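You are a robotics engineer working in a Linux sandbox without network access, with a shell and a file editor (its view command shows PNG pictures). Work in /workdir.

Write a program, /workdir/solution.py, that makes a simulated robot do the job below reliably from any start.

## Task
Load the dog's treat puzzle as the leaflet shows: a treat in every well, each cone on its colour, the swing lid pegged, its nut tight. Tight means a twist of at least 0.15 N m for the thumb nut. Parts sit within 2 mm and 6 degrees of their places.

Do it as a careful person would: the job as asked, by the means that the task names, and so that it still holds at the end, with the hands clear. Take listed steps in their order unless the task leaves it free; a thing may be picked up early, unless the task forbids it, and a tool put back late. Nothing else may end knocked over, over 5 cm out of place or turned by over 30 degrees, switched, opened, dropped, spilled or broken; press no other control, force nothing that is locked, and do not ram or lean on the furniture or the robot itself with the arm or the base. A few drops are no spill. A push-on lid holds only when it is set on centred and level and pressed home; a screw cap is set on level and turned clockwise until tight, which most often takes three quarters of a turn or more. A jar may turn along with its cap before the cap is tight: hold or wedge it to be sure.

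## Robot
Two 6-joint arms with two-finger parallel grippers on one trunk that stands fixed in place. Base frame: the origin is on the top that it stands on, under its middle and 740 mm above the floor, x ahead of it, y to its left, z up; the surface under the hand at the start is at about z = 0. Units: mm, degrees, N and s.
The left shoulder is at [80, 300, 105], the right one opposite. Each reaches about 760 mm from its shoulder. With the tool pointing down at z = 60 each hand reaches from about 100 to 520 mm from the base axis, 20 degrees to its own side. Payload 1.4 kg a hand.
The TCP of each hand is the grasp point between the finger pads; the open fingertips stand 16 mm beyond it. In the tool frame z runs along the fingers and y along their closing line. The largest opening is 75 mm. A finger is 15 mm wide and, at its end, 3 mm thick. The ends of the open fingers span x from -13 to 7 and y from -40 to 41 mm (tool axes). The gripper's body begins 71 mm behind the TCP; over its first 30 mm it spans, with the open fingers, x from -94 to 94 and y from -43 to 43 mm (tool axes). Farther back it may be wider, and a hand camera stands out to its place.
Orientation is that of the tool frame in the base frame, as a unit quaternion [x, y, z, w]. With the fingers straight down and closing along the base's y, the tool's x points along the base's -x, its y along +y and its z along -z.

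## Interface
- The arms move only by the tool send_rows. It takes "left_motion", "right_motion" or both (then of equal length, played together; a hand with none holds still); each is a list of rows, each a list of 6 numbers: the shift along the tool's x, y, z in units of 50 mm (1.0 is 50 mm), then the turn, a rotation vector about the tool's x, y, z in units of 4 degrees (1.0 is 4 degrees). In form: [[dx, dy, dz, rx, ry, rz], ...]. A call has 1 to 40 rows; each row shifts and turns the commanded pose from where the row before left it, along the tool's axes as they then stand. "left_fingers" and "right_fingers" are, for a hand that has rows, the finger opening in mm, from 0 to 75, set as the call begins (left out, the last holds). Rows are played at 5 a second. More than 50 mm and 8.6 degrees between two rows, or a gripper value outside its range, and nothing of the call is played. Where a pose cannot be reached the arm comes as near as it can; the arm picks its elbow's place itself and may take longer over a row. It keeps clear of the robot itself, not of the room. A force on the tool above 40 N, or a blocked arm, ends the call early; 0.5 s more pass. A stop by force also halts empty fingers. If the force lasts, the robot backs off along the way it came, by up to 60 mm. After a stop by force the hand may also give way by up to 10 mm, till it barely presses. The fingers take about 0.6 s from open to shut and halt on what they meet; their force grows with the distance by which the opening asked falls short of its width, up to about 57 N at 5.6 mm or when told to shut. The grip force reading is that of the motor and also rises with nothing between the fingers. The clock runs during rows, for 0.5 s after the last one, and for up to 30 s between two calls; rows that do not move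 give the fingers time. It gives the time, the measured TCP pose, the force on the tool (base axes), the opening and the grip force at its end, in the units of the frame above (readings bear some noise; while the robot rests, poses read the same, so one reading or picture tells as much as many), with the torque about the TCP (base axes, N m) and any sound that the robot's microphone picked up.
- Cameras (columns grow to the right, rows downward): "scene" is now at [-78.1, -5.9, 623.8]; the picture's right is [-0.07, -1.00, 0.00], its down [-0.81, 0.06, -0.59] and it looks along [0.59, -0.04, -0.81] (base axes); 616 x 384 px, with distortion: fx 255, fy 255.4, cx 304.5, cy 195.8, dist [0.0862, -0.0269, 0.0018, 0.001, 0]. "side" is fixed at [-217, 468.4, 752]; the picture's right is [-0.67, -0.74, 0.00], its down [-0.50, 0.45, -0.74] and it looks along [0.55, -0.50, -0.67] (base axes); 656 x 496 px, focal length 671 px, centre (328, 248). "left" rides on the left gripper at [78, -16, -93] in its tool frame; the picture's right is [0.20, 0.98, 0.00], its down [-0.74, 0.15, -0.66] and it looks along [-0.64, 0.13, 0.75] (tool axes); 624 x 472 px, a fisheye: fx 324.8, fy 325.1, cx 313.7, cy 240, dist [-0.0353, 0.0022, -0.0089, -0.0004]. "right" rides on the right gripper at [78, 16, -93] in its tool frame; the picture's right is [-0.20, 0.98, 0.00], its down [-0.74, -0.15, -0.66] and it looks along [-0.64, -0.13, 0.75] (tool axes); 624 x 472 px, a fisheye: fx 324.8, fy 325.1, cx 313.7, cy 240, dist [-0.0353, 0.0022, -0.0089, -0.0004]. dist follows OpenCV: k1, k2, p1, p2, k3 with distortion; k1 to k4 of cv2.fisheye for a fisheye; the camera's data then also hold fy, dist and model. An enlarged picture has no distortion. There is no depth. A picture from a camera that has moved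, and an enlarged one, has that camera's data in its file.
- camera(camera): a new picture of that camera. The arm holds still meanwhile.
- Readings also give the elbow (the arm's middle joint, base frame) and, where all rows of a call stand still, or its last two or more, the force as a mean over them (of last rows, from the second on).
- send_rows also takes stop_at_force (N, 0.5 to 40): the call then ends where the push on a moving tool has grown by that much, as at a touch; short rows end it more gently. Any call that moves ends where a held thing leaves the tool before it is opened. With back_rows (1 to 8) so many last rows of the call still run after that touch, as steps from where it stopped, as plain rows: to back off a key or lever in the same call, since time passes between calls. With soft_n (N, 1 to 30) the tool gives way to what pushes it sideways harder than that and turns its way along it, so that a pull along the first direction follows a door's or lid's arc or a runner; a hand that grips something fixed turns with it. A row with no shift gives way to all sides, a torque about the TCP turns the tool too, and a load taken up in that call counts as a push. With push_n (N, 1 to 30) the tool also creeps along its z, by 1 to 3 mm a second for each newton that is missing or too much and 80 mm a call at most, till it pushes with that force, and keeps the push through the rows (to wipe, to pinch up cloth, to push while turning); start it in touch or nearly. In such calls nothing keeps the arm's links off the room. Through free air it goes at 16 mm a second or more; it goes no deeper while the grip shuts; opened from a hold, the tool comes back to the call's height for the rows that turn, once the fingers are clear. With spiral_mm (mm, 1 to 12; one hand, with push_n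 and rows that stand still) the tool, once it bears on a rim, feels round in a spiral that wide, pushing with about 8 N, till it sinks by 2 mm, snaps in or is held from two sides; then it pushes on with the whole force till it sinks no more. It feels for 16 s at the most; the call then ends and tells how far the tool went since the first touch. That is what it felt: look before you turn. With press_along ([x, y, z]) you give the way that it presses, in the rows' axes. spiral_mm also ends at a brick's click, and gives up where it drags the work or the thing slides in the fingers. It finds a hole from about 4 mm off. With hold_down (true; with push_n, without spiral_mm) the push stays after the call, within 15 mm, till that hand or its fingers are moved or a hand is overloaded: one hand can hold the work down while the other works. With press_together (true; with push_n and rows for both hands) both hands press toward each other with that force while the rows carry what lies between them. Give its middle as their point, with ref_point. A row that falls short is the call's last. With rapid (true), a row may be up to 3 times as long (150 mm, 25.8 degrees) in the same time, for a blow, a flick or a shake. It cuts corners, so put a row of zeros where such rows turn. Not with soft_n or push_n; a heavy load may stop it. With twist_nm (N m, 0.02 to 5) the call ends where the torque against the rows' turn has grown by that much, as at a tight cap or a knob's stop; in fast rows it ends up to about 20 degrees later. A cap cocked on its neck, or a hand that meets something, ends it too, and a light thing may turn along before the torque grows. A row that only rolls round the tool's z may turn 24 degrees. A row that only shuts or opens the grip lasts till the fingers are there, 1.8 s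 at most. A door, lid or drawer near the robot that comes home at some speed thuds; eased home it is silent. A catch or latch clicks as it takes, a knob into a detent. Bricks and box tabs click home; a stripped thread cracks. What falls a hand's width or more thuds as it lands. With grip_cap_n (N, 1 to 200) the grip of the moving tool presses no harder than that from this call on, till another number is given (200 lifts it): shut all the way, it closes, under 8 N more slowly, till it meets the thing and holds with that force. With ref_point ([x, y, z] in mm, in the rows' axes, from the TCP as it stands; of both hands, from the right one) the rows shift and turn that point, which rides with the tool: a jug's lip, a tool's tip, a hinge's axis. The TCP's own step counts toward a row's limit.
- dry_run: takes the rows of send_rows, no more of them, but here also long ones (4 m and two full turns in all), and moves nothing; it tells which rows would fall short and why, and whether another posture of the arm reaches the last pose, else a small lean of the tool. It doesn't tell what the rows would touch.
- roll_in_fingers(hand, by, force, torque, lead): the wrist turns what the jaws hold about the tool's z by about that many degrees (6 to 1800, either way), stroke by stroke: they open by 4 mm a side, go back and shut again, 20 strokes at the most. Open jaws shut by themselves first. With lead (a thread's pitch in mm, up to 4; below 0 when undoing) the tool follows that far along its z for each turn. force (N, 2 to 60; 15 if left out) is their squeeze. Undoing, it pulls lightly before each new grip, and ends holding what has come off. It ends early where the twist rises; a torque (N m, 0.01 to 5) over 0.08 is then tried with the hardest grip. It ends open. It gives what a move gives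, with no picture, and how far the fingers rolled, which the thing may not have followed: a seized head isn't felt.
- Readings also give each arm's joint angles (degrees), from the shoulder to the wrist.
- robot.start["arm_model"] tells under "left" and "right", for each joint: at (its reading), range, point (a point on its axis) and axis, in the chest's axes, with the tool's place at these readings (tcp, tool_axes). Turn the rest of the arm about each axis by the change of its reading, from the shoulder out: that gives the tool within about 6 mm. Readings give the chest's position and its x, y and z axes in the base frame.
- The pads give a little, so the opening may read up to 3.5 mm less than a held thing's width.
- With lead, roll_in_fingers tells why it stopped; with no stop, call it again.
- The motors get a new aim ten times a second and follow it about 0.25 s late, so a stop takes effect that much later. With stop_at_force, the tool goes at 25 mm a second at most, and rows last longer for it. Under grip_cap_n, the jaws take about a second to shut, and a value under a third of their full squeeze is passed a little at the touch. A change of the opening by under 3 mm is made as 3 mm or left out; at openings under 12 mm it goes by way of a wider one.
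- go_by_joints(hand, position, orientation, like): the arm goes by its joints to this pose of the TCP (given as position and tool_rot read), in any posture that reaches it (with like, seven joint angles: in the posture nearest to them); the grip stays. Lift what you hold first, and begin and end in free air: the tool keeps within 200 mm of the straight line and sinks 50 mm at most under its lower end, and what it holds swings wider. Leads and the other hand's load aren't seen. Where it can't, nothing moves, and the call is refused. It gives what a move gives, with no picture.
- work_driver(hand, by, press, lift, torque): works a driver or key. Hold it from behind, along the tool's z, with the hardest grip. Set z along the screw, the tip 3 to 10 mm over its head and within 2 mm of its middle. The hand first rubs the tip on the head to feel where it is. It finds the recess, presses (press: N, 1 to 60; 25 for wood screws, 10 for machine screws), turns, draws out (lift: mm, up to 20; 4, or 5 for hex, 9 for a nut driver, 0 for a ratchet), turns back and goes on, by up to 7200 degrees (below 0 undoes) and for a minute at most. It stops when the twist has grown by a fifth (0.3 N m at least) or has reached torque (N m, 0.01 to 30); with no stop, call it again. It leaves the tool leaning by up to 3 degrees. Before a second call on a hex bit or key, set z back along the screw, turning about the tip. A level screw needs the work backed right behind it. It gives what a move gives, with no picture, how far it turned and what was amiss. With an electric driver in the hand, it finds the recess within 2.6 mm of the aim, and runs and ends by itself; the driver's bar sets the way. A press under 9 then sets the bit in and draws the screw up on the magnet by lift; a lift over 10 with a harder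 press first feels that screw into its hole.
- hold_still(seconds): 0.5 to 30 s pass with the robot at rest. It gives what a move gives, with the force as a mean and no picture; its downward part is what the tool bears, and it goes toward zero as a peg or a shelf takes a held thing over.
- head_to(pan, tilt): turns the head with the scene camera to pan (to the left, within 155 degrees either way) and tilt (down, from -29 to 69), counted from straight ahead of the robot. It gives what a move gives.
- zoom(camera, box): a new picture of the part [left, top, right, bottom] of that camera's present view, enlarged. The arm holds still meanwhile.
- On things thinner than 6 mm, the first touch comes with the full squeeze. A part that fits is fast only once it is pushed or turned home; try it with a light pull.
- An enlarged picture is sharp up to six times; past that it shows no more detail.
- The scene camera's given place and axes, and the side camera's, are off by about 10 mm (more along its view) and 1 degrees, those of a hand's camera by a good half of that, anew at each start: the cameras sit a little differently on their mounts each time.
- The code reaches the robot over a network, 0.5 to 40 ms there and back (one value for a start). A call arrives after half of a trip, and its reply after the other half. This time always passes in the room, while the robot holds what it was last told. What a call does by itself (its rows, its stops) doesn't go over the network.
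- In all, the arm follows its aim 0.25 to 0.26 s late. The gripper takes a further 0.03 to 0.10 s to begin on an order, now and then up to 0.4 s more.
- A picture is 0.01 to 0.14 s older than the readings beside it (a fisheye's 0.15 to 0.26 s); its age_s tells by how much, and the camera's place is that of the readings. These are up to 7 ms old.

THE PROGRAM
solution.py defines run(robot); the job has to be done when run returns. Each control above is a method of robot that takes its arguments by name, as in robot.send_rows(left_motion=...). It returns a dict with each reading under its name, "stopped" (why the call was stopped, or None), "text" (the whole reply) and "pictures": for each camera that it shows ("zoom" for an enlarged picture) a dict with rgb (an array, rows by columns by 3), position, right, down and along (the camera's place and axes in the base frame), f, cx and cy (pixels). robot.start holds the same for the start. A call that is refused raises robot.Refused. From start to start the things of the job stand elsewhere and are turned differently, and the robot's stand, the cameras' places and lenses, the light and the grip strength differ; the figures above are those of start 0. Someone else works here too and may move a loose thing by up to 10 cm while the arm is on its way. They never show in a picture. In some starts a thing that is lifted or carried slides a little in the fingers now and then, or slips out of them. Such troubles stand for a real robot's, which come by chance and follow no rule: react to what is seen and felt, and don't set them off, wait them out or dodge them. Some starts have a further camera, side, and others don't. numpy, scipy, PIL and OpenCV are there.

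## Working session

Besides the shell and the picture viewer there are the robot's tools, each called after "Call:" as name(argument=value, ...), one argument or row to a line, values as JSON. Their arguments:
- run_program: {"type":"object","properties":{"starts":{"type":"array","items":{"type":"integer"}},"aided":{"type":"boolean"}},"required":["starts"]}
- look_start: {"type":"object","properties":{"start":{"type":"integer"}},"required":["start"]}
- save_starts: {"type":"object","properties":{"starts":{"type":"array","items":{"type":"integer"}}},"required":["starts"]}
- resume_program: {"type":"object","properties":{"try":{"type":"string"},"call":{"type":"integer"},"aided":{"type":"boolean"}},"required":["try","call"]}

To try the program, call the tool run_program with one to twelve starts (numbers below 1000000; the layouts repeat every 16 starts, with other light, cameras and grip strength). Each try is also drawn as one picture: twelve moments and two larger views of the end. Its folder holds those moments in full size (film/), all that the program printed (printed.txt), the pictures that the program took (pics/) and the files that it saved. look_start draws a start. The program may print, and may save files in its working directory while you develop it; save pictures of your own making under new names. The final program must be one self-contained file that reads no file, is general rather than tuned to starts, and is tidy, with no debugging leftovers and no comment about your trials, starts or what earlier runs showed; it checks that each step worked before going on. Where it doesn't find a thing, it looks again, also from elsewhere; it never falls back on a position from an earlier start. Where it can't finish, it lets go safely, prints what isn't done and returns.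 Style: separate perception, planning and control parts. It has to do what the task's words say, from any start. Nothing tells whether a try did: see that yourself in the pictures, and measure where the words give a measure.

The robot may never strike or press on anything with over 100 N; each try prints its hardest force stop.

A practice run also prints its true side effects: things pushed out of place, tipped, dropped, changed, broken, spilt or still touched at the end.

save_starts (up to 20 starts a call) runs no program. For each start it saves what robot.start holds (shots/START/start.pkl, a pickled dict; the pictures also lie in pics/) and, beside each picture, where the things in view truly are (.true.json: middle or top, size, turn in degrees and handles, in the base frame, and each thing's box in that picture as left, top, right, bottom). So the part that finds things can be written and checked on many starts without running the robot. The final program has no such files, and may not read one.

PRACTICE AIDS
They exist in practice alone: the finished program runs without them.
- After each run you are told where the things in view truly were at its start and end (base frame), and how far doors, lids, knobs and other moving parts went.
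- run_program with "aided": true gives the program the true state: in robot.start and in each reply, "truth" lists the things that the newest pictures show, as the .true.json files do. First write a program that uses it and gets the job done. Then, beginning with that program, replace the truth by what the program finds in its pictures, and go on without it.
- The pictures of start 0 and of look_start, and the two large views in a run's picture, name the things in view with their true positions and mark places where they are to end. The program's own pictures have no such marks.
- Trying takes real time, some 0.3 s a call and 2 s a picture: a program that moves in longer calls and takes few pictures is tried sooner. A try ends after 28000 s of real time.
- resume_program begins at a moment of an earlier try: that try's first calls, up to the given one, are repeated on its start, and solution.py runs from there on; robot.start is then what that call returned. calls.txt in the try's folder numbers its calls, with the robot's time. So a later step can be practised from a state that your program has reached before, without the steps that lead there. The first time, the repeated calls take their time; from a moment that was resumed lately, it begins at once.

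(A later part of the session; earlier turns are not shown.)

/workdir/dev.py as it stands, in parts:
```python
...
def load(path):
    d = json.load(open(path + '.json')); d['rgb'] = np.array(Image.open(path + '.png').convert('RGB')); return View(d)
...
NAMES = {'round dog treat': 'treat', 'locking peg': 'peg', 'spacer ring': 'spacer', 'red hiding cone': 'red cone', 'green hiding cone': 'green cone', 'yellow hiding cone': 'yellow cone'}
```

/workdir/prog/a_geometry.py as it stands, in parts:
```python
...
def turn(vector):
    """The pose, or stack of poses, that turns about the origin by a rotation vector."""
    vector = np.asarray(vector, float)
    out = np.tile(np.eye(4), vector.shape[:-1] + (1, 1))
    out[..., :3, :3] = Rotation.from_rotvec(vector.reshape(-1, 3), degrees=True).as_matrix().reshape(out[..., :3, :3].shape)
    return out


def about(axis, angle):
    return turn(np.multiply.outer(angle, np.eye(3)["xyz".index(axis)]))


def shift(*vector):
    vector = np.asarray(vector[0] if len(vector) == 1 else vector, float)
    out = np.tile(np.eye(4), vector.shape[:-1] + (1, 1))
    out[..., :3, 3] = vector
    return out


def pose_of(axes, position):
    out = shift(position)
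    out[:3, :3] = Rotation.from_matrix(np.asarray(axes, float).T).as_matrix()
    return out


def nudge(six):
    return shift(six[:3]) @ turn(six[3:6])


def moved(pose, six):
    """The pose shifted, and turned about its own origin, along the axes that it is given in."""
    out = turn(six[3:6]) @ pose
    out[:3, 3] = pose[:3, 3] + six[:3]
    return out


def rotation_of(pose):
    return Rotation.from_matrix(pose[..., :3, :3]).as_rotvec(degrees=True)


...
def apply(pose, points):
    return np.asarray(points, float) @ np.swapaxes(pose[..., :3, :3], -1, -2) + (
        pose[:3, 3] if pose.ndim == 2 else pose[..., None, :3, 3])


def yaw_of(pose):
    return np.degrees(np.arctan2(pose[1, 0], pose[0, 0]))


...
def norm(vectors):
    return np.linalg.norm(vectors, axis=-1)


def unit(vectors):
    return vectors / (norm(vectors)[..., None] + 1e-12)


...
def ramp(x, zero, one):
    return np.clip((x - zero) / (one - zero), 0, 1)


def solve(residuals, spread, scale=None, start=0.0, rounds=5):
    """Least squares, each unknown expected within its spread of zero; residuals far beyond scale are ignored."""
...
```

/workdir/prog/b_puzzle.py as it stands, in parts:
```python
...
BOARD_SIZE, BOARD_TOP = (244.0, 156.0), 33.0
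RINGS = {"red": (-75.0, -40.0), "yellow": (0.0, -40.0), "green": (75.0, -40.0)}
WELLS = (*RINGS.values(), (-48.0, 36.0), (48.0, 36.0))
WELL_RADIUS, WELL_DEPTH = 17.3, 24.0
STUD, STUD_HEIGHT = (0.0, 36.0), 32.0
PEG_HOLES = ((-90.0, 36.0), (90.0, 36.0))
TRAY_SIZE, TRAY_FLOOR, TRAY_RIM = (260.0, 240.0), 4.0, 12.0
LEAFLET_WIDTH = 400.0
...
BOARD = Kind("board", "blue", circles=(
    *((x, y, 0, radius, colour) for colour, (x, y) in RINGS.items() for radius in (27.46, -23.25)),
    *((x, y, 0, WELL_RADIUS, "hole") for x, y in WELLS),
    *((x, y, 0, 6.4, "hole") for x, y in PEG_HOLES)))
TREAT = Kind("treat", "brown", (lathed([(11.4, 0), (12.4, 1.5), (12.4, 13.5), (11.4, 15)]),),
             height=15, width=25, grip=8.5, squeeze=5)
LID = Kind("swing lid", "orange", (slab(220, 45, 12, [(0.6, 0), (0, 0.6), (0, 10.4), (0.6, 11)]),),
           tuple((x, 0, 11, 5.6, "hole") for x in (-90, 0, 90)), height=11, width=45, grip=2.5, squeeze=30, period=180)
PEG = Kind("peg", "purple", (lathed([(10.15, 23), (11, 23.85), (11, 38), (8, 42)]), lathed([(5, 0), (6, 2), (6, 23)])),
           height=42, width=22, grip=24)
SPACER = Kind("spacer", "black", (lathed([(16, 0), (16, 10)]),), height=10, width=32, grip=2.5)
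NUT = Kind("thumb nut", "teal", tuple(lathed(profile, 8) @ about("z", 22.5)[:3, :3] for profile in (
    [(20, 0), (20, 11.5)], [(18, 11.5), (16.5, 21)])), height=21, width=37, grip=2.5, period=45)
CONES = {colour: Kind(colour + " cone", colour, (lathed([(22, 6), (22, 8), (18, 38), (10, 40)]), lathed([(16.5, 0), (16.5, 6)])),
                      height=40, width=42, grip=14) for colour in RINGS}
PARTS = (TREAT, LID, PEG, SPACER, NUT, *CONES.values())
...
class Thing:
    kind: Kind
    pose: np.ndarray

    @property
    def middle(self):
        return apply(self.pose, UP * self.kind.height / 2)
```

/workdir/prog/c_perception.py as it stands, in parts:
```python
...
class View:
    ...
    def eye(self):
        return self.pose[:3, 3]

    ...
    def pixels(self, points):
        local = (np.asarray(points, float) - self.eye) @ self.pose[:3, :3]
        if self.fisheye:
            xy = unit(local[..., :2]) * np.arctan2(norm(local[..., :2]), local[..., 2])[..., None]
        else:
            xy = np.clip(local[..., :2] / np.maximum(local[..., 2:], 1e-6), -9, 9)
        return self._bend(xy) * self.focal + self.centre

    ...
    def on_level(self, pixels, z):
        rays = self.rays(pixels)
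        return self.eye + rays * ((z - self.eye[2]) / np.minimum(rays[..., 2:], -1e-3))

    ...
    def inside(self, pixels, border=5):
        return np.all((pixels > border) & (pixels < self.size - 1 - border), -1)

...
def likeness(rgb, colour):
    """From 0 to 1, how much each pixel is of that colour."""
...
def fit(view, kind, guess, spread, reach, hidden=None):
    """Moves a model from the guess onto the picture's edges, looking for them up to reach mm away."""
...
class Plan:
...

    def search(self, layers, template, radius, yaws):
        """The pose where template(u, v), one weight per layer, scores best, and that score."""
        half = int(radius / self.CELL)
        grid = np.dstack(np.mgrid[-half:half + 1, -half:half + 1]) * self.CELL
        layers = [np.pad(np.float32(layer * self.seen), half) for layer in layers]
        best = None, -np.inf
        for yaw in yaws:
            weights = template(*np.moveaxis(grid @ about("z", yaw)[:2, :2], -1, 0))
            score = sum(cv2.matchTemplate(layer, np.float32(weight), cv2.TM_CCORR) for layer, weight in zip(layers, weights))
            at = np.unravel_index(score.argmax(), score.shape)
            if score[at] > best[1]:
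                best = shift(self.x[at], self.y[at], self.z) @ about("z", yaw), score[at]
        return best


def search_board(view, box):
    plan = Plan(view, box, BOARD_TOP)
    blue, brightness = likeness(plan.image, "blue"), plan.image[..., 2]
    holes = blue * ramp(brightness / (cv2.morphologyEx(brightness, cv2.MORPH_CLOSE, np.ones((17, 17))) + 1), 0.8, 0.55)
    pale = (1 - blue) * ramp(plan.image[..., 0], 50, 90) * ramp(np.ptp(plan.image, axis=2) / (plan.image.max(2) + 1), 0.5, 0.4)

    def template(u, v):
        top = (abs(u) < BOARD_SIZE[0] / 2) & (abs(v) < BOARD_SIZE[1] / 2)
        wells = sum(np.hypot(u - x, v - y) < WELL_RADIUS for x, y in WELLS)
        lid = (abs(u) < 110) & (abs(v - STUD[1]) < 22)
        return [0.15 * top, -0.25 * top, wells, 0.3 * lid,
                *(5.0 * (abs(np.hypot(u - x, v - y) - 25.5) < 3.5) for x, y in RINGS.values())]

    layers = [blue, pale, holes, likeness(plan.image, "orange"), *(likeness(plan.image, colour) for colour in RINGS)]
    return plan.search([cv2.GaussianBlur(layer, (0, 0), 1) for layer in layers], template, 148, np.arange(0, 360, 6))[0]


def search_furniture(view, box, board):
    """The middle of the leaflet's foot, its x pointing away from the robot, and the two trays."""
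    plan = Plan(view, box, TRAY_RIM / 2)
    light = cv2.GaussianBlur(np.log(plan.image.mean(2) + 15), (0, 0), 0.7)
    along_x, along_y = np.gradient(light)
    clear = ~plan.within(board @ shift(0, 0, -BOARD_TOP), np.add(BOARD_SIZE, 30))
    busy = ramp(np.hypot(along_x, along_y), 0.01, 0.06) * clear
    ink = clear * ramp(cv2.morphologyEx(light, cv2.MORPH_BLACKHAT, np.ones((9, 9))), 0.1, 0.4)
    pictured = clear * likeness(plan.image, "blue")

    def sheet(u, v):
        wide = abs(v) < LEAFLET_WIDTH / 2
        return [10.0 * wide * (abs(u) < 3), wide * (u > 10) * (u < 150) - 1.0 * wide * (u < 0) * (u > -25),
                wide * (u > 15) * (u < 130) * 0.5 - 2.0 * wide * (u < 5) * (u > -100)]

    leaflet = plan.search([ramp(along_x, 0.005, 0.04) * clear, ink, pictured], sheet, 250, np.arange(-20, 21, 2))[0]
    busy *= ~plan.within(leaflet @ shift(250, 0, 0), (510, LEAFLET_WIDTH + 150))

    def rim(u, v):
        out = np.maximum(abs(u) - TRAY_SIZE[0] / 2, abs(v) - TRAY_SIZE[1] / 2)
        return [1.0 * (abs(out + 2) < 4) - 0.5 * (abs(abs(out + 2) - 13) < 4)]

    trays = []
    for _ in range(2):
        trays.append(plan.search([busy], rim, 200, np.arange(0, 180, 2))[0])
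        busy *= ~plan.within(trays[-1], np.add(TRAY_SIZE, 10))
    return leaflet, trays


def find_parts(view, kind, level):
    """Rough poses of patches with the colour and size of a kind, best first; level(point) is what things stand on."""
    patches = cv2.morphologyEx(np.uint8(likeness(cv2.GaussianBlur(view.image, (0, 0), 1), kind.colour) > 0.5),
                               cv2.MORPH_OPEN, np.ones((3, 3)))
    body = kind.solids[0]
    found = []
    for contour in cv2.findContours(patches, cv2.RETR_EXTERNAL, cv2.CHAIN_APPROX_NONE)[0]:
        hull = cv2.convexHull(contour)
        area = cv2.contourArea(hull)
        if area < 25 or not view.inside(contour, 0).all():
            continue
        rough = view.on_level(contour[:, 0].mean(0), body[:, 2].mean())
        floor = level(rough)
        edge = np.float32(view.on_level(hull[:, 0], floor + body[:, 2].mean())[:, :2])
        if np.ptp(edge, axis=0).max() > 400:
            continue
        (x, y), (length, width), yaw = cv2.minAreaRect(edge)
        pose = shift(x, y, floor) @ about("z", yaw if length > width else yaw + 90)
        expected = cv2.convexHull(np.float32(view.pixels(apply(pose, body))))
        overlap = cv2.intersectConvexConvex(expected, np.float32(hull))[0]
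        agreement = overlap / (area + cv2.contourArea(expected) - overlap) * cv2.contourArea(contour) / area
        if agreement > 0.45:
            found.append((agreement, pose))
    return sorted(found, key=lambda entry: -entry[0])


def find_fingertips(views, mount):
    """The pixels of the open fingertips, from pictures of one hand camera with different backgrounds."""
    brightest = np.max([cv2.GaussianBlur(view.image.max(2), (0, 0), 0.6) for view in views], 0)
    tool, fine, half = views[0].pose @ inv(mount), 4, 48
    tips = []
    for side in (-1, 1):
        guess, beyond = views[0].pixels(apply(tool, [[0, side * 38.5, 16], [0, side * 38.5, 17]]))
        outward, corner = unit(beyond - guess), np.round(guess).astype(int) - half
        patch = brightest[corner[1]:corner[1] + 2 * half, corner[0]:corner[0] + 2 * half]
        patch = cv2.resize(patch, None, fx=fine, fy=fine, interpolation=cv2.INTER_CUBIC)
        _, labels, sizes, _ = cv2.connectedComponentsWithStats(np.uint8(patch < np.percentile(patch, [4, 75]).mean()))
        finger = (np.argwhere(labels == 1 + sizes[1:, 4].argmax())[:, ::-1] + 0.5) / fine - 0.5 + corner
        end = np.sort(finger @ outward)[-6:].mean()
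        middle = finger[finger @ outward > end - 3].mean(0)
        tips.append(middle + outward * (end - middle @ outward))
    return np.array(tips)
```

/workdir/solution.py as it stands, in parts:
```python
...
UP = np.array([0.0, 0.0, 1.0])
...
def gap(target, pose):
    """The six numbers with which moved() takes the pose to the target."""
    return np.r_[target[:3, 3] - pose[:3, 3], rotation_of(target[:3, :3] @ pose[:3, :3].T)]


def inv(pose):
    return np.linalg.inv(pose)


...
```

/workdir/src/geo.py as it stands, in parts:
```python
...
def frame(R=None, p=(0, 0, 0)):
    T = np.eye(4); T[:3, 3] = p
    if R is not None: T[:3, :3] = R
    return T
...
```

```bash
cd /workdir && rm prog/kin.py && python3 - <<'EOF'
p='prog/c_perception.py'; s=open(p).read()
s=s.replace('''    def search(self, layers, template, radius, yaws):
        """The pose where template(u, v), one weight per layer, scores best, and that score."""''','''    def search(self, layers, template, radius, yaws, allowed=True):
        """The pose at which template(u, v), one weight for each layer, scores best."""''')
s=s.replace('''            at = np.unravel_index(score.argmax(), score.shape)
            if score[at] > best[1]:
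                best = shift(self.x[at], self.y[at], self.z) @ about("z", yaw), score[at]
        return best
''','''            at = np.unravel_index(np.where(allowed, score, -np.inf).argmax(), score.shape)
            if score[at] > best[1]:
                best = shift(self.x[at], self.y[at], self.z) @ about("z", yaw), score[at]
        return best[0]
''')
s=s.replace("np.arange(0, 360, 6))[0]","np.arange(0, 360, 6))")
s=s.replace("sheet, 250, np.arange(-20, 21, 2))[0]","sheet, 250, np.arange(-20, 21, 2),\n                          (plan.x > board[0, 3]) & (abs(plan.y) < 400))")
s=s.replace("np.arange(0, 180, 2))[0])","np.arange(0, 180, 2), (plan.x > 150) & (plan.x < 520)))")
a=s.index("def find_parts"); b=s.index("def find_fingertips")
s=s[:a]+'''def find_parts(view, kind, level):
    """Rough poses of the patches with a kind's colour and size, each with its agreement; level(point) is the floor."""
    mask = np.uint8(likeness(cv2.GaussianBlur(view.image, (0, 0), 1), kind.colour) > 0.5)
    _, labels, patches, centres = cv2.connectedComponentsWithStats(cv2.morphologyEx(mask, cv2.MORPH_OPEN, np.ones((3, 3))))
    body = kind.solids[0]
    found = []
    for label, (left, top, wide, high, area) in enumerate(patches):
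        if label == 0 or area < 25 or not view.inside(np.array([[left, top], [left + wide, top + high]]), 0).all():
            continue
        rows, columns = np.nonzero(labels[top:top + high, left:left + wide] == label)
        hull = cv2.convexHull(np.float32(np.c_[columns + left, rows + top]))
        floor = level(view.on_level(centres[label], body[:, 2].mean()))
        footprint = np.float32(view.on_level(hull[:, 0], floor + body[:, 2].mean())[:, :2])
        if np.ptp(footprint, axis=0).max() > 400:
            continue
        (x, y), (length, width), yaw = cv2.minAreaRect(footprint)
        pose = shift(x, y, floor) @ about("z", yaw if length > width else yaw + 90)
        expected = cv2.convexHull(np.float32(view.pixels(apply(pose, body))))
        overlap, spanned = cv2.intersectConvexConvex(expected, hull)[0], cv2.contourArea(hull) + 1
        agreement = overlap / (spanned + cv2.contourArea(expected) - overlap) * min(1, area / spanned)
        if agreement > 0.45:
            found.append((agreement, pose))
    return found


def locate_board(view, guess, spread, hidden=None):
    """The board's pose, near the guess or else up to 150 mm from it; None if the picture doesn't show it."""
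    result = fit(view, BOARD, guess, spread, 6, hidden)
    if result.share < 0.45 or result.edges < 50:
        x, y = guess[:2, 3]
        result = fit(view, BOARD, search_board(view, (x - 290, x + 290, y - 290, y + 290)), spread, 10, hidden)
        result = fit(view, BOARD, result.pose, spread, 3, hidden) if spread[2] > 5 else result
    return result.pose if result.share >= 0.3 and result.edges >= 50 else None


def locate_part(view, kind, guesses, spread, reach, hidden=None):
    """The best fit from any of the guesses; None if none of them is convincing."""
    if kind is NUT:
        guesses = [guess @ about("z", angle) for guess in guesses for angle in (0, 15, -15)]
    best = max((fit(view, kind, guess, spread, reach, hidden) for guess in guesses), key=lambda f: f.share * f.edges)
    return best.pose if best.share >= 0.5 and best.edges >= 20 else None


'''+s[b:]
open(p,'w').write(s)
EOF
cat > prog/d_planning.py <<'EOF'
# ======================================================================================================================
# Planning
# ======================================================================================================================

DOWN = about("y", 180.0)
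FINGERTIP = 16.0        # beyond the TCP
BITE = 6.0              # from the fingertips up to where they meet a part's axis
JAW_PLAY = 5.0          # on each side of a part that is to be taken
TRAVEL_HEIGHT = 84.0    # of the lowest point of the hand and its load
JOINT_MARGIN = 8.0
TILTS = np.arange(-70, 71, 5)


class Kinematics:
    """One arm: a swivel, three pitch joints, a wrist yaw and a roll, with the errors that calibration has found."""

    def __init__(self, start, side):
        model, chest = start["arm_model"][side], np.array(start["chest position"])
        real = [i for i, axis in enumerate(model["axis"]) if any(axis)]
        self.zero = np.array(model["at"])[real]
        self.limits = np.array(model["range"])[real]
        self.points = np.array(model["point"])[real] + chest
        self.axes = unit(np.array(model["axis"])[real])
        self.tool = pose_of(model["tool_axes"], model["tcp"] + chest)
        self.base = self.points[0] * [1, 1, 0]
        square = np.r_[0, self.zero[1:4], 90, 0]
        square[3] += rotation_of(DOWN @ inv(self.forward(square)))[1]
        links = self._links(square)
        self.points = np.array([apply(link, point) for link, point in zip(links, self.points)])
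        self.axes = np.array([link[:3, :3] @ axis for link, axis in zip(links, self.axes)])
        self.tool, self.zero = links[-1] @ self.tool, square
        self.offsets, self.stand, self.camera_slip = np.zeros(6), np.eye(4), np.eye(4)

    def _links(self, joints):
        links, pose = [], np.eye(4)
        for point, axis, angle in zip(self.points, self.axes, np.moveaxis(joints - self.zero, -1, 0)):
            pose = pose @ shift(point) @ turn(np.multiply.outer(angle, axis)) @ shift(-point)
            links.append(pose)
        return links

    def forward(self, joints):
        """The tool's pose as the robot reads it."""
        return self._links(joints)[-1] @ self.tool

    def inverse(self, poses):
        """Elbow-up joint angles for poses as the robot reads them; out of reach, the elbow is past its limit."""
        wrist = np.r_[self.points[5, :2], self.points[4, 2]]
        motion = poses.reshape(-1, 4, 4) @ inv(self.tool)
        at = apply(motion, wrist[None])[:, 0] - self.base
        swivel = np.degrees(np.arctan2(at[:, 1], at[:, 0]))
        pitch, yaw, roll = Rotation.from_matrix((about("z", -swivel) @ motion)[:, :3, :3]).as_euler("YXZ", True).T
        shoulder, elbow, knuckle, centre = (np.vstack([self.points[1:4], wrist]) - self.base) @ [1, 0, -1j]
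        upper, fore = elbow - shoulder, knuckle - elbow
        span = norm(at[:, :2]) - 1j * at[:, 2] - (centre - knuckle) * np.exp(1j * np.radians(pitch)) - shoulder
        bend = np.arccos(np.clip((abs(span) ** 2 - abs(upper) ** 2 - abs(fore) ** 2) / (2 * abs(upper * fore)), -1, 1))
        bend -= np.angle(fore / upper)
        lift = np.angle(span / (upper + fore * np.exp(1j * bend)))
        lift, bend = np.degrees(lift), np.degrees(bend)
        turns = np.stack([swivel, lift, bend, pitch - lift - bend, yaw, roll], 1)
        return (self.zero + turns * np.sign(self.axes.sum(1))).reshape(poses.shape[:-2] + (6,))

    def pose(self, joints):
        """Where the tool truly is."""
        return self.stand @ self.forward(joints + self.offsets)

    def joints(self, poses):
        return self.inverse(inv(self.stand) @ poses) - self.offsets

    def camera(self, joints, reported):
        return self.pose(joints) @ inv(self.forward(joints)) @ reported @ self.camera_slip

    def margin(self, joints):
        return np.minimum(joints - self.limits[:, 0], self.limits[:, 1] - joints).min(-1) - JOINT_MARGIN

    def bearing(self, poses):
        offset = poses[..., :3, 3] - self.base
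        return np.degrees(np.arctan2(offset[..., 1], offset[..., 0]))

    def polar(self, bearing, radius, z, heading=0.0, tilt=0.0):
        """Tool poses around the arm's foot; a positive tilt points the fingers away from it."""
        return (shift(self.base + UP * z) @ about("z", bearing) @ shift(radius, 0, 0)
                @ about("z", heading) @ about("y", -tilt) @ DOWN)

    def calibrate(self, sightings, tip_rays):
        """Fits the errors to (joints, reported camera, board in the camera's frame) and to the rays of the fingertips.

        Returns the board's pose and the misfit, which is about 1 when all is well."""
        joints, reported, boards = (np.array(column) for column in zip(*sightings))
        first = reported[0] @ boards[0]
        first = shift(*first[:2, 3], BOARD_TOP) @ about("z", yaw_of(first))
        mount = inv(self.forward(joints[0])) @ reported[0]
        noise = np.outer(norm(boards[:, :3, 3]) / 200, [0.4, 0.4, 0.4, 0.12, 0.12, 0.12])

        def adopt(x):
            self.offsets, self.camera_slip = x[:6], nudge(x[6:12])
            self.stand = shift(self.base + UP * x[12]) @ turn([x[13], x[14], 0]) @ shift(-self.base)
            return first @ nudge([x[15], x[16], 0, 0, 0, x[17]])

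        def misses(x):
            error = inv(adopt(x)) @ self.camera(joints, reported) @ boards
            tips = apply(inv(mount @ self.camera_slip), [[4 + x[18], side * (39.3 + x[19]), FINGERTIP] for side in (-1, 1)])
            return np.r_[(np.c_[error[:, :3, 3], rotation_of(error)] / noise).ravel(), np.cross(tips, tip_rays).ravel() / 0.2]

        x, left = solve(misses, [2] * 6 + [5, 5, 9] + [0.7] * 3 + [4, 1, 1, 50, 50, 10, 0.5, 0.4])
        return adopt(x), np.sqrt(np.mean(left ** 2))


# ---------------------------------------------------------------------------------------------------------- obstacles

def finger(side, opening):
    """Corners of one finger in the tool's frame."""
    return np.array([[x, side * (opening / 2 + y), FINGERTIP - up]
                     for up, back, front, thick in ((0, -4.5, 4.5, 2.5), (8, -8, 6, 4), (20, -13, 7, 7), (36, -16, 10, 16), (55, -20, 14, 27))
                     for x in (back, (back + front) / 2, front) for y in (0, thick)])


def hand_points(opening):
    body = [[x, y, -71] for x in (-94, -47, 0, 47) for y in (-43, 0, 43)]
    camera = [[94, y, z] for y in (-30, 0, 30) for z in (-75, -105)]
    wrist = [[x, y, z] for x, y in ((-90, 0), (-44, 42), (-44, -42)) for z in (-130, -200)]
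    return np.vstack([finger(-1, opening), finger(1, opening), body, camera, wrist])


def block(pose, size, top, corner=0.0):
    """An upright prism with a rounded rectangle as its footprint."""
    return [*pose[:2, 3], np.radians(yaw_of(pose)), size[0] / 2 - corner, size[1] / 2 - corner, corner, top]


def post(point, radius, top):
    return block(shift(point), (2 * radius, 2 * radius), top, radius)


def clearance(points, blocks):
    """For each set of points, its least distance from the blocks; below 0 inside one."""
    least = np.full(points.shape[:-2], 50.0)
    for x, y, yaw, half_length, half_width, corner, top in blocks:
        local = (points[..., 0] - x + 1j * (points[..., 1] - y)) * np.exp(-1j * yaw)
        u, v = abs(local.real) - half_length, abs(local.imag) - half_width
        aside = np.hypot(np.maximum(u, 0), np.maximum(v, 0)) + np.minimum(np.maximum(u, v), 0) - corner
        least = np.minimum(least, np.maximum(aside, points[..., 2] - top).min(-1))
    return least


@dataclass(eq=False)
class Place:
    """Where a part belongs, in the frame of the board."""
    kind: Kind
    xy: tuple
    seat: float         # height of the part's foot when it is home
    entry: float        # and where it may first touch on its way there
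    release: float      # and where the fingers let go
    filled: bool = False

    def pose(self, board, z=None):
        return board @ shift(*self.xy, self.seat if z is None else z)


def leaflet_steps():
    """The places to be filled, step by step as the leaflet shows them."""
    lid, spacer = LID.height, LID.height + SPACER.height
    return [[Place(TREAT, xy, -WELL_DEPTH, 0, -TREAT.grip - 4) for xy in WELLS],
            [Place(LID, STUD, 0, STUD_HEIGHT, 0)],
            [Place(PEG, xy, lid - PEG_SHANK, lid, lid - PEG_SHANK) for xy in PEG_HOLES],
            [Place(SPACER, STUD, lid, STUD_HEIGHT, lid)],
            [Place(NUT, STUD, spacer, STUD_HEIGHT, spacer)],
            [Place(CONES[colour], xy, -CONE_SPIGOT, 0, -CONE_SPIGOT) for colour, xy in RINGS.items()]]


@dataclass
class Table:
    """What is known of the things on the table."""
    feet: list
    places: list
    board: np.ndarray = None
    leaflet: np.ndarray = None
    trays: list = field(default_factory=list)
    loose: list = field(default_factory=list)

    def level(self, point):
        surfaces = [(self.board, BOARD_SIZE, BOARD_TOP)] + [(tray, TRAY_SIZE, TRAY_FLOOR) for tray in self.trays]
        return next((z for pose, size, z in surfaces if np.all(abs(apply(inv(pose), point)[:2]) < np.divide(size, 2))), 0.0)

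    def walls(self):
        """What the hand cannot pass over: the head's mast, the arms' feet and the leaning leaflet."""
        return [post([0, 0, 0], 28, 900), *(post(foot, 58, 200) for foot in self.feet),
                *(block(self.leaflet @ shift(150 + 0.42 * z, 0, 0), (300, LEAFLET_WIDTH + 30), z + 30) for z in range(0, 270, 30))]

    def blocks(self, without=None):
        out = self.walls() + [post([0, 0, 0], 48, 60), *(block(shift(foot - [8, 0, 0]), (70, 205), 5) for foot in self.feet),
                              block(self.board, BOARD_SIZE, BOARD_TOP, 15),
                              post(apply(self.board, [*STUD, 0]), 4, BOARD_TOP + STUD_HEIGHT)]
        length, width = TRAY_SIZE
        for tray in self.trays:
            out.append(block(tray, TRAY_SIZE, TRAY_FLOOR - 2))
            for side in (-1, 1):
                out.append(block(tray @ shift(side * (length / 2 - 2), 0, 0), (4, width), TRAY_RIM))
                out.append(block(tray @ shift(0, side * (width / 2 - 2), 0), (length, 4), TRAY_RIM))
        placed = [Thing(place.kind, place.pose(self.board)) for place in self.places if place.filled]
        for thing in self.loose + placed:
            if thing is not without:
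                size = np.ptp(thing.kind.points, axis=0)[:2]
                top = apply(thing.pose, thing.kind.points)[:, 2].max()
                out.append(block(thing.pose, size, top, 12) if thing.kind is LID else post(thing.middle, size[0] / 2, top))
        return out


# ------------------------------------------------------------------------------------------------------------- grasps

def headings(kind):
    return about("z", np.arange(0, 360, kind.period or 15))


def grasps(kind):
    """Tool poses in the part's frame, by tilt about the closing line and by heading."""
    meet = shift(np.outer(kind.grip + BITE + 5 * abs(np.sin(np.radians(TILTS))), UP))
    return headings(kind)[None] @ (meet @ about("y", TILTS) @ DOWN @ shift(0, 0, BITE - FINGERTIP))[:, None]


def rate(arm, tools, opening, blocks, rise):
    """A cost for each tool pose, from which the hand must also be able to rise straight; infinite if it won't do."""
    margin = np.minimum(arm.margin(arm.joints(tools)), arm.margin(arm.joints(shift(0, 0, rise) @ tools)))
    usable = (margin > 0) & (abs(tools[..., 2, 1]) < 0.3)
    cost = np.full(margin.shape, np.inf)
    poses = tools[usable]
    points = apply(poses, hand_points(opening))
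    near = [b for b in blocks if norm(poses[:, :2, 3] - b[:2]).min(initial=1e9) < 260 + sum(b[3:6])]
    room = np.minimum(clearance(points[:, :FINGER_POINTS], near), clearance(points[:, FINGER_POINTS:], near) - 5)
    tilt = np.degrees(np.arccos(np.clip(-poses[:, 2, 2], -1, 1)))
    cost[usable] = ((tilt / 14) ** 2 + 0.5 * ramp(margin[usable], 8, 0) ** 2 + 0.3 * abs(arm.joints(poses)[:, 5] / 100) ** 2
                    + 1.5 * ramp(room, 8, 0) ** 2 + 3 * np.maximum(1 - room, 0))
    cost[usable] += np.where((room < -4) | (points[..., 2].min(1) < 0), np.inf, 0)
    return cost


FINGER_POINTS = 2 * len(finger(1, 0))


def rate_taking(arm, table, thing):
    return rate(arm, thing.pose @ grasps(thing.kind), thing.kind.width + 2 * JAW_PLAY, table.blocks(thing), 22)


def rate_placing(arm, table, place, holds, without=None):
    """The same for tool poses in the part's frame at a place; it is good to have the rings in the camera's view."""
    tools = place.pose(table.board, max(place.release, 0 if place.kind is TREAT else -np.inf)) @ holds
    cost = rate(arm, tools, place.kind.width + 6, table.blocks(without), place.entry - place.release + 6)
    rings = apply(inv(tools), apply(table.board, [[*xy, 0] for xy in RINGS.values()]))
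    return cost + 0.25 * ramp(rings[..., 0], 30, 70).sum(-1)


def free_spots(table, thing, count=40):
    """Poses on the bare table or in a tray where a part can be set down with room for the fingers around it."""
    kind = thing.kind
    if kind is PEG:
        return [place.pose(table.board) for place in table.places if place.kind is PEG and not place.filled]
    rim = kind.solids[0][::4] * [1, 1, 0]
    rim = np.vstack([rim + 16 * unit(rim), np.linspace(rim.min(0), rim.max(0), 9) * [1, 0, 0]]) + UP * (TRAY_FLOOR + 2)
    spots = np.array([shift(x, y, 0) @ about("z", yaw) for x in range(110, 440, 25) for y in range(-330, 331, 25)
                      for yaw in (range(0, 180, 30) if kind is LID else [0])])
    spots = spots[clearance(apply(spots, rim), table.blocks(thing)) > 0]
    farthest = np.max([norm(spots[:, :3, 3] - foot) for foot in table.feet], 0)
    return [shift(0, 0, table.level(spot[:3, 3])) @ spot for spot in spots[np.argsort(farthest)[:count]]]


@dataclass
class Move:
    """One arm takes a thing at one tilt and brings it to its place, or to a spot from where it can be taken better."""
    cost: float
    side: str = None
    thing: Thing = None
    place: Place = None
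    onward: np.ndarray = None     # by tilt, the cost of setting it down
    spot: np.ndarray = None


def plan_move(arms, table, places):
    """The best next move toward filling one of the places; None if no arm can do one."""
    best, by_spot = Move(np.inf), []
    things = [thing for thing in table.loose if any(thing.kind is place.kind for place in places)]
    taking = {(side, thing): rate_taking(arm, table, thing).min(1) for side, arm in arms.items() for thing in things}
    for place in places:
        placing = {side: rate_placing(arm, table, place, grasps(place.kind)).min(1) for side, arm in arms.items()}
        if place.kind is NUT:
            placing = {side: cost + (TILTS / 3) ** 2 for side, cost in placing.items()}
        for (side, thing), cost in taking.items():
            if thing.kind is place.kind:
                total = (cost + placing[side]).min() + thing.doubt
                best = min(best, Move(total, side, thing, place, placing[side]), key=lambda move: move.cost)
                by_spot.append((cost.min() + min(c.min() for c in placing.values()) + thing.doubt, side, thing, place, placing))
    bound, side, thing, place, placing = min(by_spot, key=lambda entry: entry[0], default=[np.inf] * 5)
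    if bound + RELAY_COST < best.cost:
        for spot in free_spots(table, thing):
            blocks = [b for b in table.blocks(thing)]
            there = {other: rate(arm, spot @ grasps(thing.kind), thing.kind.width + 2 * JAW_PLAY, blocks, 30).min(1)
                     for other, arm in arms.items()}
            total = ((taking[side, thing] + 0.5 * there[side]).min() + RELAY_COST + thing.doubt
                     + min((there[other] + placing[other]).min() for other in arms))
            best = min(best, Move(total, side, thing, place, there[side], spot), key=lambda move: move.cost)
    return best if np.isfinite(best.cost) else None


RELAY_COST = 1.5


# -------------------------------------------------------------------------------------------------------------- paths

def between(first, last, count):
    return np.array([moved(first, gap(last, first) * k / count) for k in range(1, count + 1)])


def eased(arm, poses, points=None):
    """The poses tilted outward as far as the joints need, and raised till the points are at travelling height."""
    sideways = about("z", arm.bearing(poses))[:, :3, 1]
    options = turn(-np.arange(0, 50, 1.5)[:, None, None] * sideways) @ poses
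    options[..., :3, 3] = poses[:, :3, 3]
    if points is not None:
        options[..., 2, 3] += np.maximum(TRAVEL_HEIGHT - apply(options, points)[..., 2].min(-1), 0)
    return options[np.minimum(arm.margin(arm.joints(options)), -0.5).argmax(0), np.arange(len(poses))]


def plan_crossing(arm, first, last, points, walls):
    """Joint angles from one raised pose to another; the hand is drawn in on the way if a wall is in between."""
    best = None, -np.inf
    for radius in (None, 280, 168):
        drawn_in = [arm.polar(arm.bearing(end), radius, 125.0) for end in (first, last)] if radius else []
        stations = arm.joints(np.array([first, *drawn_in, last]))
        joints = np.vstack([np.linspace(a, b, 2 + int(abs(b - a).max() / 5))[1:] for a, b in zip(stations, stations[1:])])
        poses = eased(arm, arm.pose(joints), points)
        room = clearance(apply(poses, points), walls)
        shortfall = min(0, room.min() - min(10, *clearance(apply(np.array([first, last]), points), walls)) + 2)
        if shortfall > best[1]:
            best = arm.joints(poses), shortfall
    return best[0]


def plan_sightings(arm, lens, mount, table, count=7):
    """Tool poses, as unlike each other as can be, from which the hand's camera sees the whole board."""
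    poses = np.array([arm.polar(arm.bearing(table.board) + aside, radius, z, heading, tilt)
                      for aside in (-18, 0, 18) for radius in (200, 260, 320, 380, 430) for z in (105.0, 145.0)
                      for heading in (-75, -40, 0, 40, 75) for tilt in (-10, 5, 18)])
    poses = poses[(arm.margin(arm.joints(poses)) > 0) & (clearance(apply(poses, hand_points(75)), table.walls()) > 25)]
    wells = apply(table.board, [[*xy, 0] for xy in WELLS])
    shown = lens.inside(lens.pixels(apply(lens.pose @ inv(poses @ mount), wells)), 50).sum(1)
    slant = unit(apply(poses, mount[None, :3, 3])[:, 0] - table.board[:3, 3])[:, 2]
    quality = shown + 8 * np.minimum(slant, 0.7)
    poses = poses[quality >= min(quality.max() - 0.6, np.sort(quality)[-5 * count:][0])]
    joints = arm.joints(poses) * [2, 1, 1, 1, 2, 0.5]
    chosen = [norm(joints - joints.mean(0)).argmin()]
    while len(chosen) < count:
        chosen.append(norm(joints[:, None] - joints[chosen]).min(1).argmax())
    return poses[sorted(chosen, key=lambda i: joints[i, 5])]


EOF
python3 - <<'EOF'
p='/workdir/prog/b_puzzle.py'; s=open(p).read()
s=s.replace("TRAY_SIZE, TRAY_FLOOR","PEG_SHANK, CONE_SPIGOT = 23.0, 6.0\nTRAY_SIZE, TRAY_FLOOR")
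s=s.replace("    pose: np.ndarray\n\n    @property\n    def middle","    pose: np.ndarray\n    doubt: float = 0.0      # counts against taking it\n\n    @property\n    def middle")
open(p,'w').write(s)
EOF
cat > tmp/t3.py <<'EOF'
exec(open('dev.py').read())
KIND={k.name:k for k in PARTS}
def truth_table(s):
    st=pickle.load(open(f'shots/{s}/start.pkl','rb')); arms={a:Kinematics(st,a) for a in('left','right')}
    T=[]
    for c in('scene','side','left','right'):
        for t in json.load(open(f'shots/{s}/pics/000_{c}.true.json'))['things']:
            if not any(u['centre']==t['centre'] for u in T): T.append(t)
    steps=leaflet_steps(); tb=Table([a.base for a in arms.values()],sum(steps,[]))
    for t in T:
        P=shift(*t['centre'][:2],t['foot_top_z'][0])@about('z',t['yaw']); n=NAMES.get(t['name'],t['name'])
        if n=='puzzle board': tb.board=shift(0,0,BOARD_TOP)@P
        elif 'tray' in n: tb.trays.append(P)
        elif n in KIND: tb.loose.append(Thing(KIND[n],P))
    v=load(f'shots/{s}/pics/000_scene'); B=search_board(v,(60,560,-350,400)); L,_=search_furniture(v,(-60,760,-620,640),B)
    tb.leaflet=shift(*(tb.board-B)[:2,3],0)@L
    return st,arms,steps,tb
if __name__=='__main__':
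  for s in map(int,sys.argv[1:]):
    st,arms,steps,tb=truth_table(s); out=[]; t0=time.time()
    for step in steps:
        for _ in range(12):
            todo=[p for p in step if not p.filled]
            if not todo: break
            m=plan_move(arms,tb,todo)
            if m is None: out.append('NONE:'+todo[0].kind.name); break
            c=rate_taking(arms[m.side],tb,m.thing).min(1)+m.onward*(1 if m.spot is None else .5)
            out.append(f"{m.thing.kind.name[:2]}{m.side[0].upper()}{TILTS[c.argmin()]}/{m.cost:.1f}"+('' if m.spot is None else '>%d,%d'%tuple(m.spot[:2,3])))
            tb.loose.remove(m.thing)
            if m.spot is None: m.place.filled=True
            else: tb.loose.append(Thing(m.thing.kind,m.spot))
    print(s,'%.0fs'%(time.time()-t0),' '.join(out))
EOF
python3 tmp/t3.py 0 1 2 3 4 5 6 7 8 9 10 11 12 13 14 15
```

```text
0 7s trR0/0.0 trL-5/0.3 trL5/1.0 trL0/1.5>235,-5 trR0/0.0 trL0/1.9>235,-5 trR-5/0.3 swR0/1.6 peR0/1.1 peR5/2.0 spR0/1.1 thR0/0.6 grL5/1.0 reL0/1.5>235,-5 reR0/0.0 yeL0/1.8>235,-5 yeR0/0.3
1 4s trL0/0.0 trL0/0.0 trL0/0.1 trL0/0.3 trL0/0.6 swR0/3.3>110,-30 swL-5/1.4 peR10/3.3 peL-20/5.3 spR0/2.9>235,-5 spL0/1.1 thR40/21.1>110,-5 thL0/0.5 reL0/0.0 yeL0/0.0 grL0/0.2
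2 5s trL0/0.0 trL0/0.2 trL0/0.8 trL0/1.0 trL0/2.5>235,-5 trR0/0.3 swR0/1.7 peR0/1.2 peR5/2.1 spR-5/1.2 thR0/0.4 grL0/0.2 yeL0/0.6 reL0/1.8>235,-5 reR0/0.2Traceback (most recent call last):
  File "/workdir/tmp/t3.py", line 20, in <module>
    st,arms,steps,tb=truth_table(s); out=[]; t0=time.time()
                     ~~~~~~~~~~~^^^
  File "/workdir/tmp/t3.py", line 11, in truth_table
    P=shift(*t['centre'][:2],t['foot_top_z'][0])@about('z',t['yaw']); n=NAMES.get(t['name'],t['name'])
                             ~^^^^^^^^^^^^^^
KeyError: 'foot_top_z'
```

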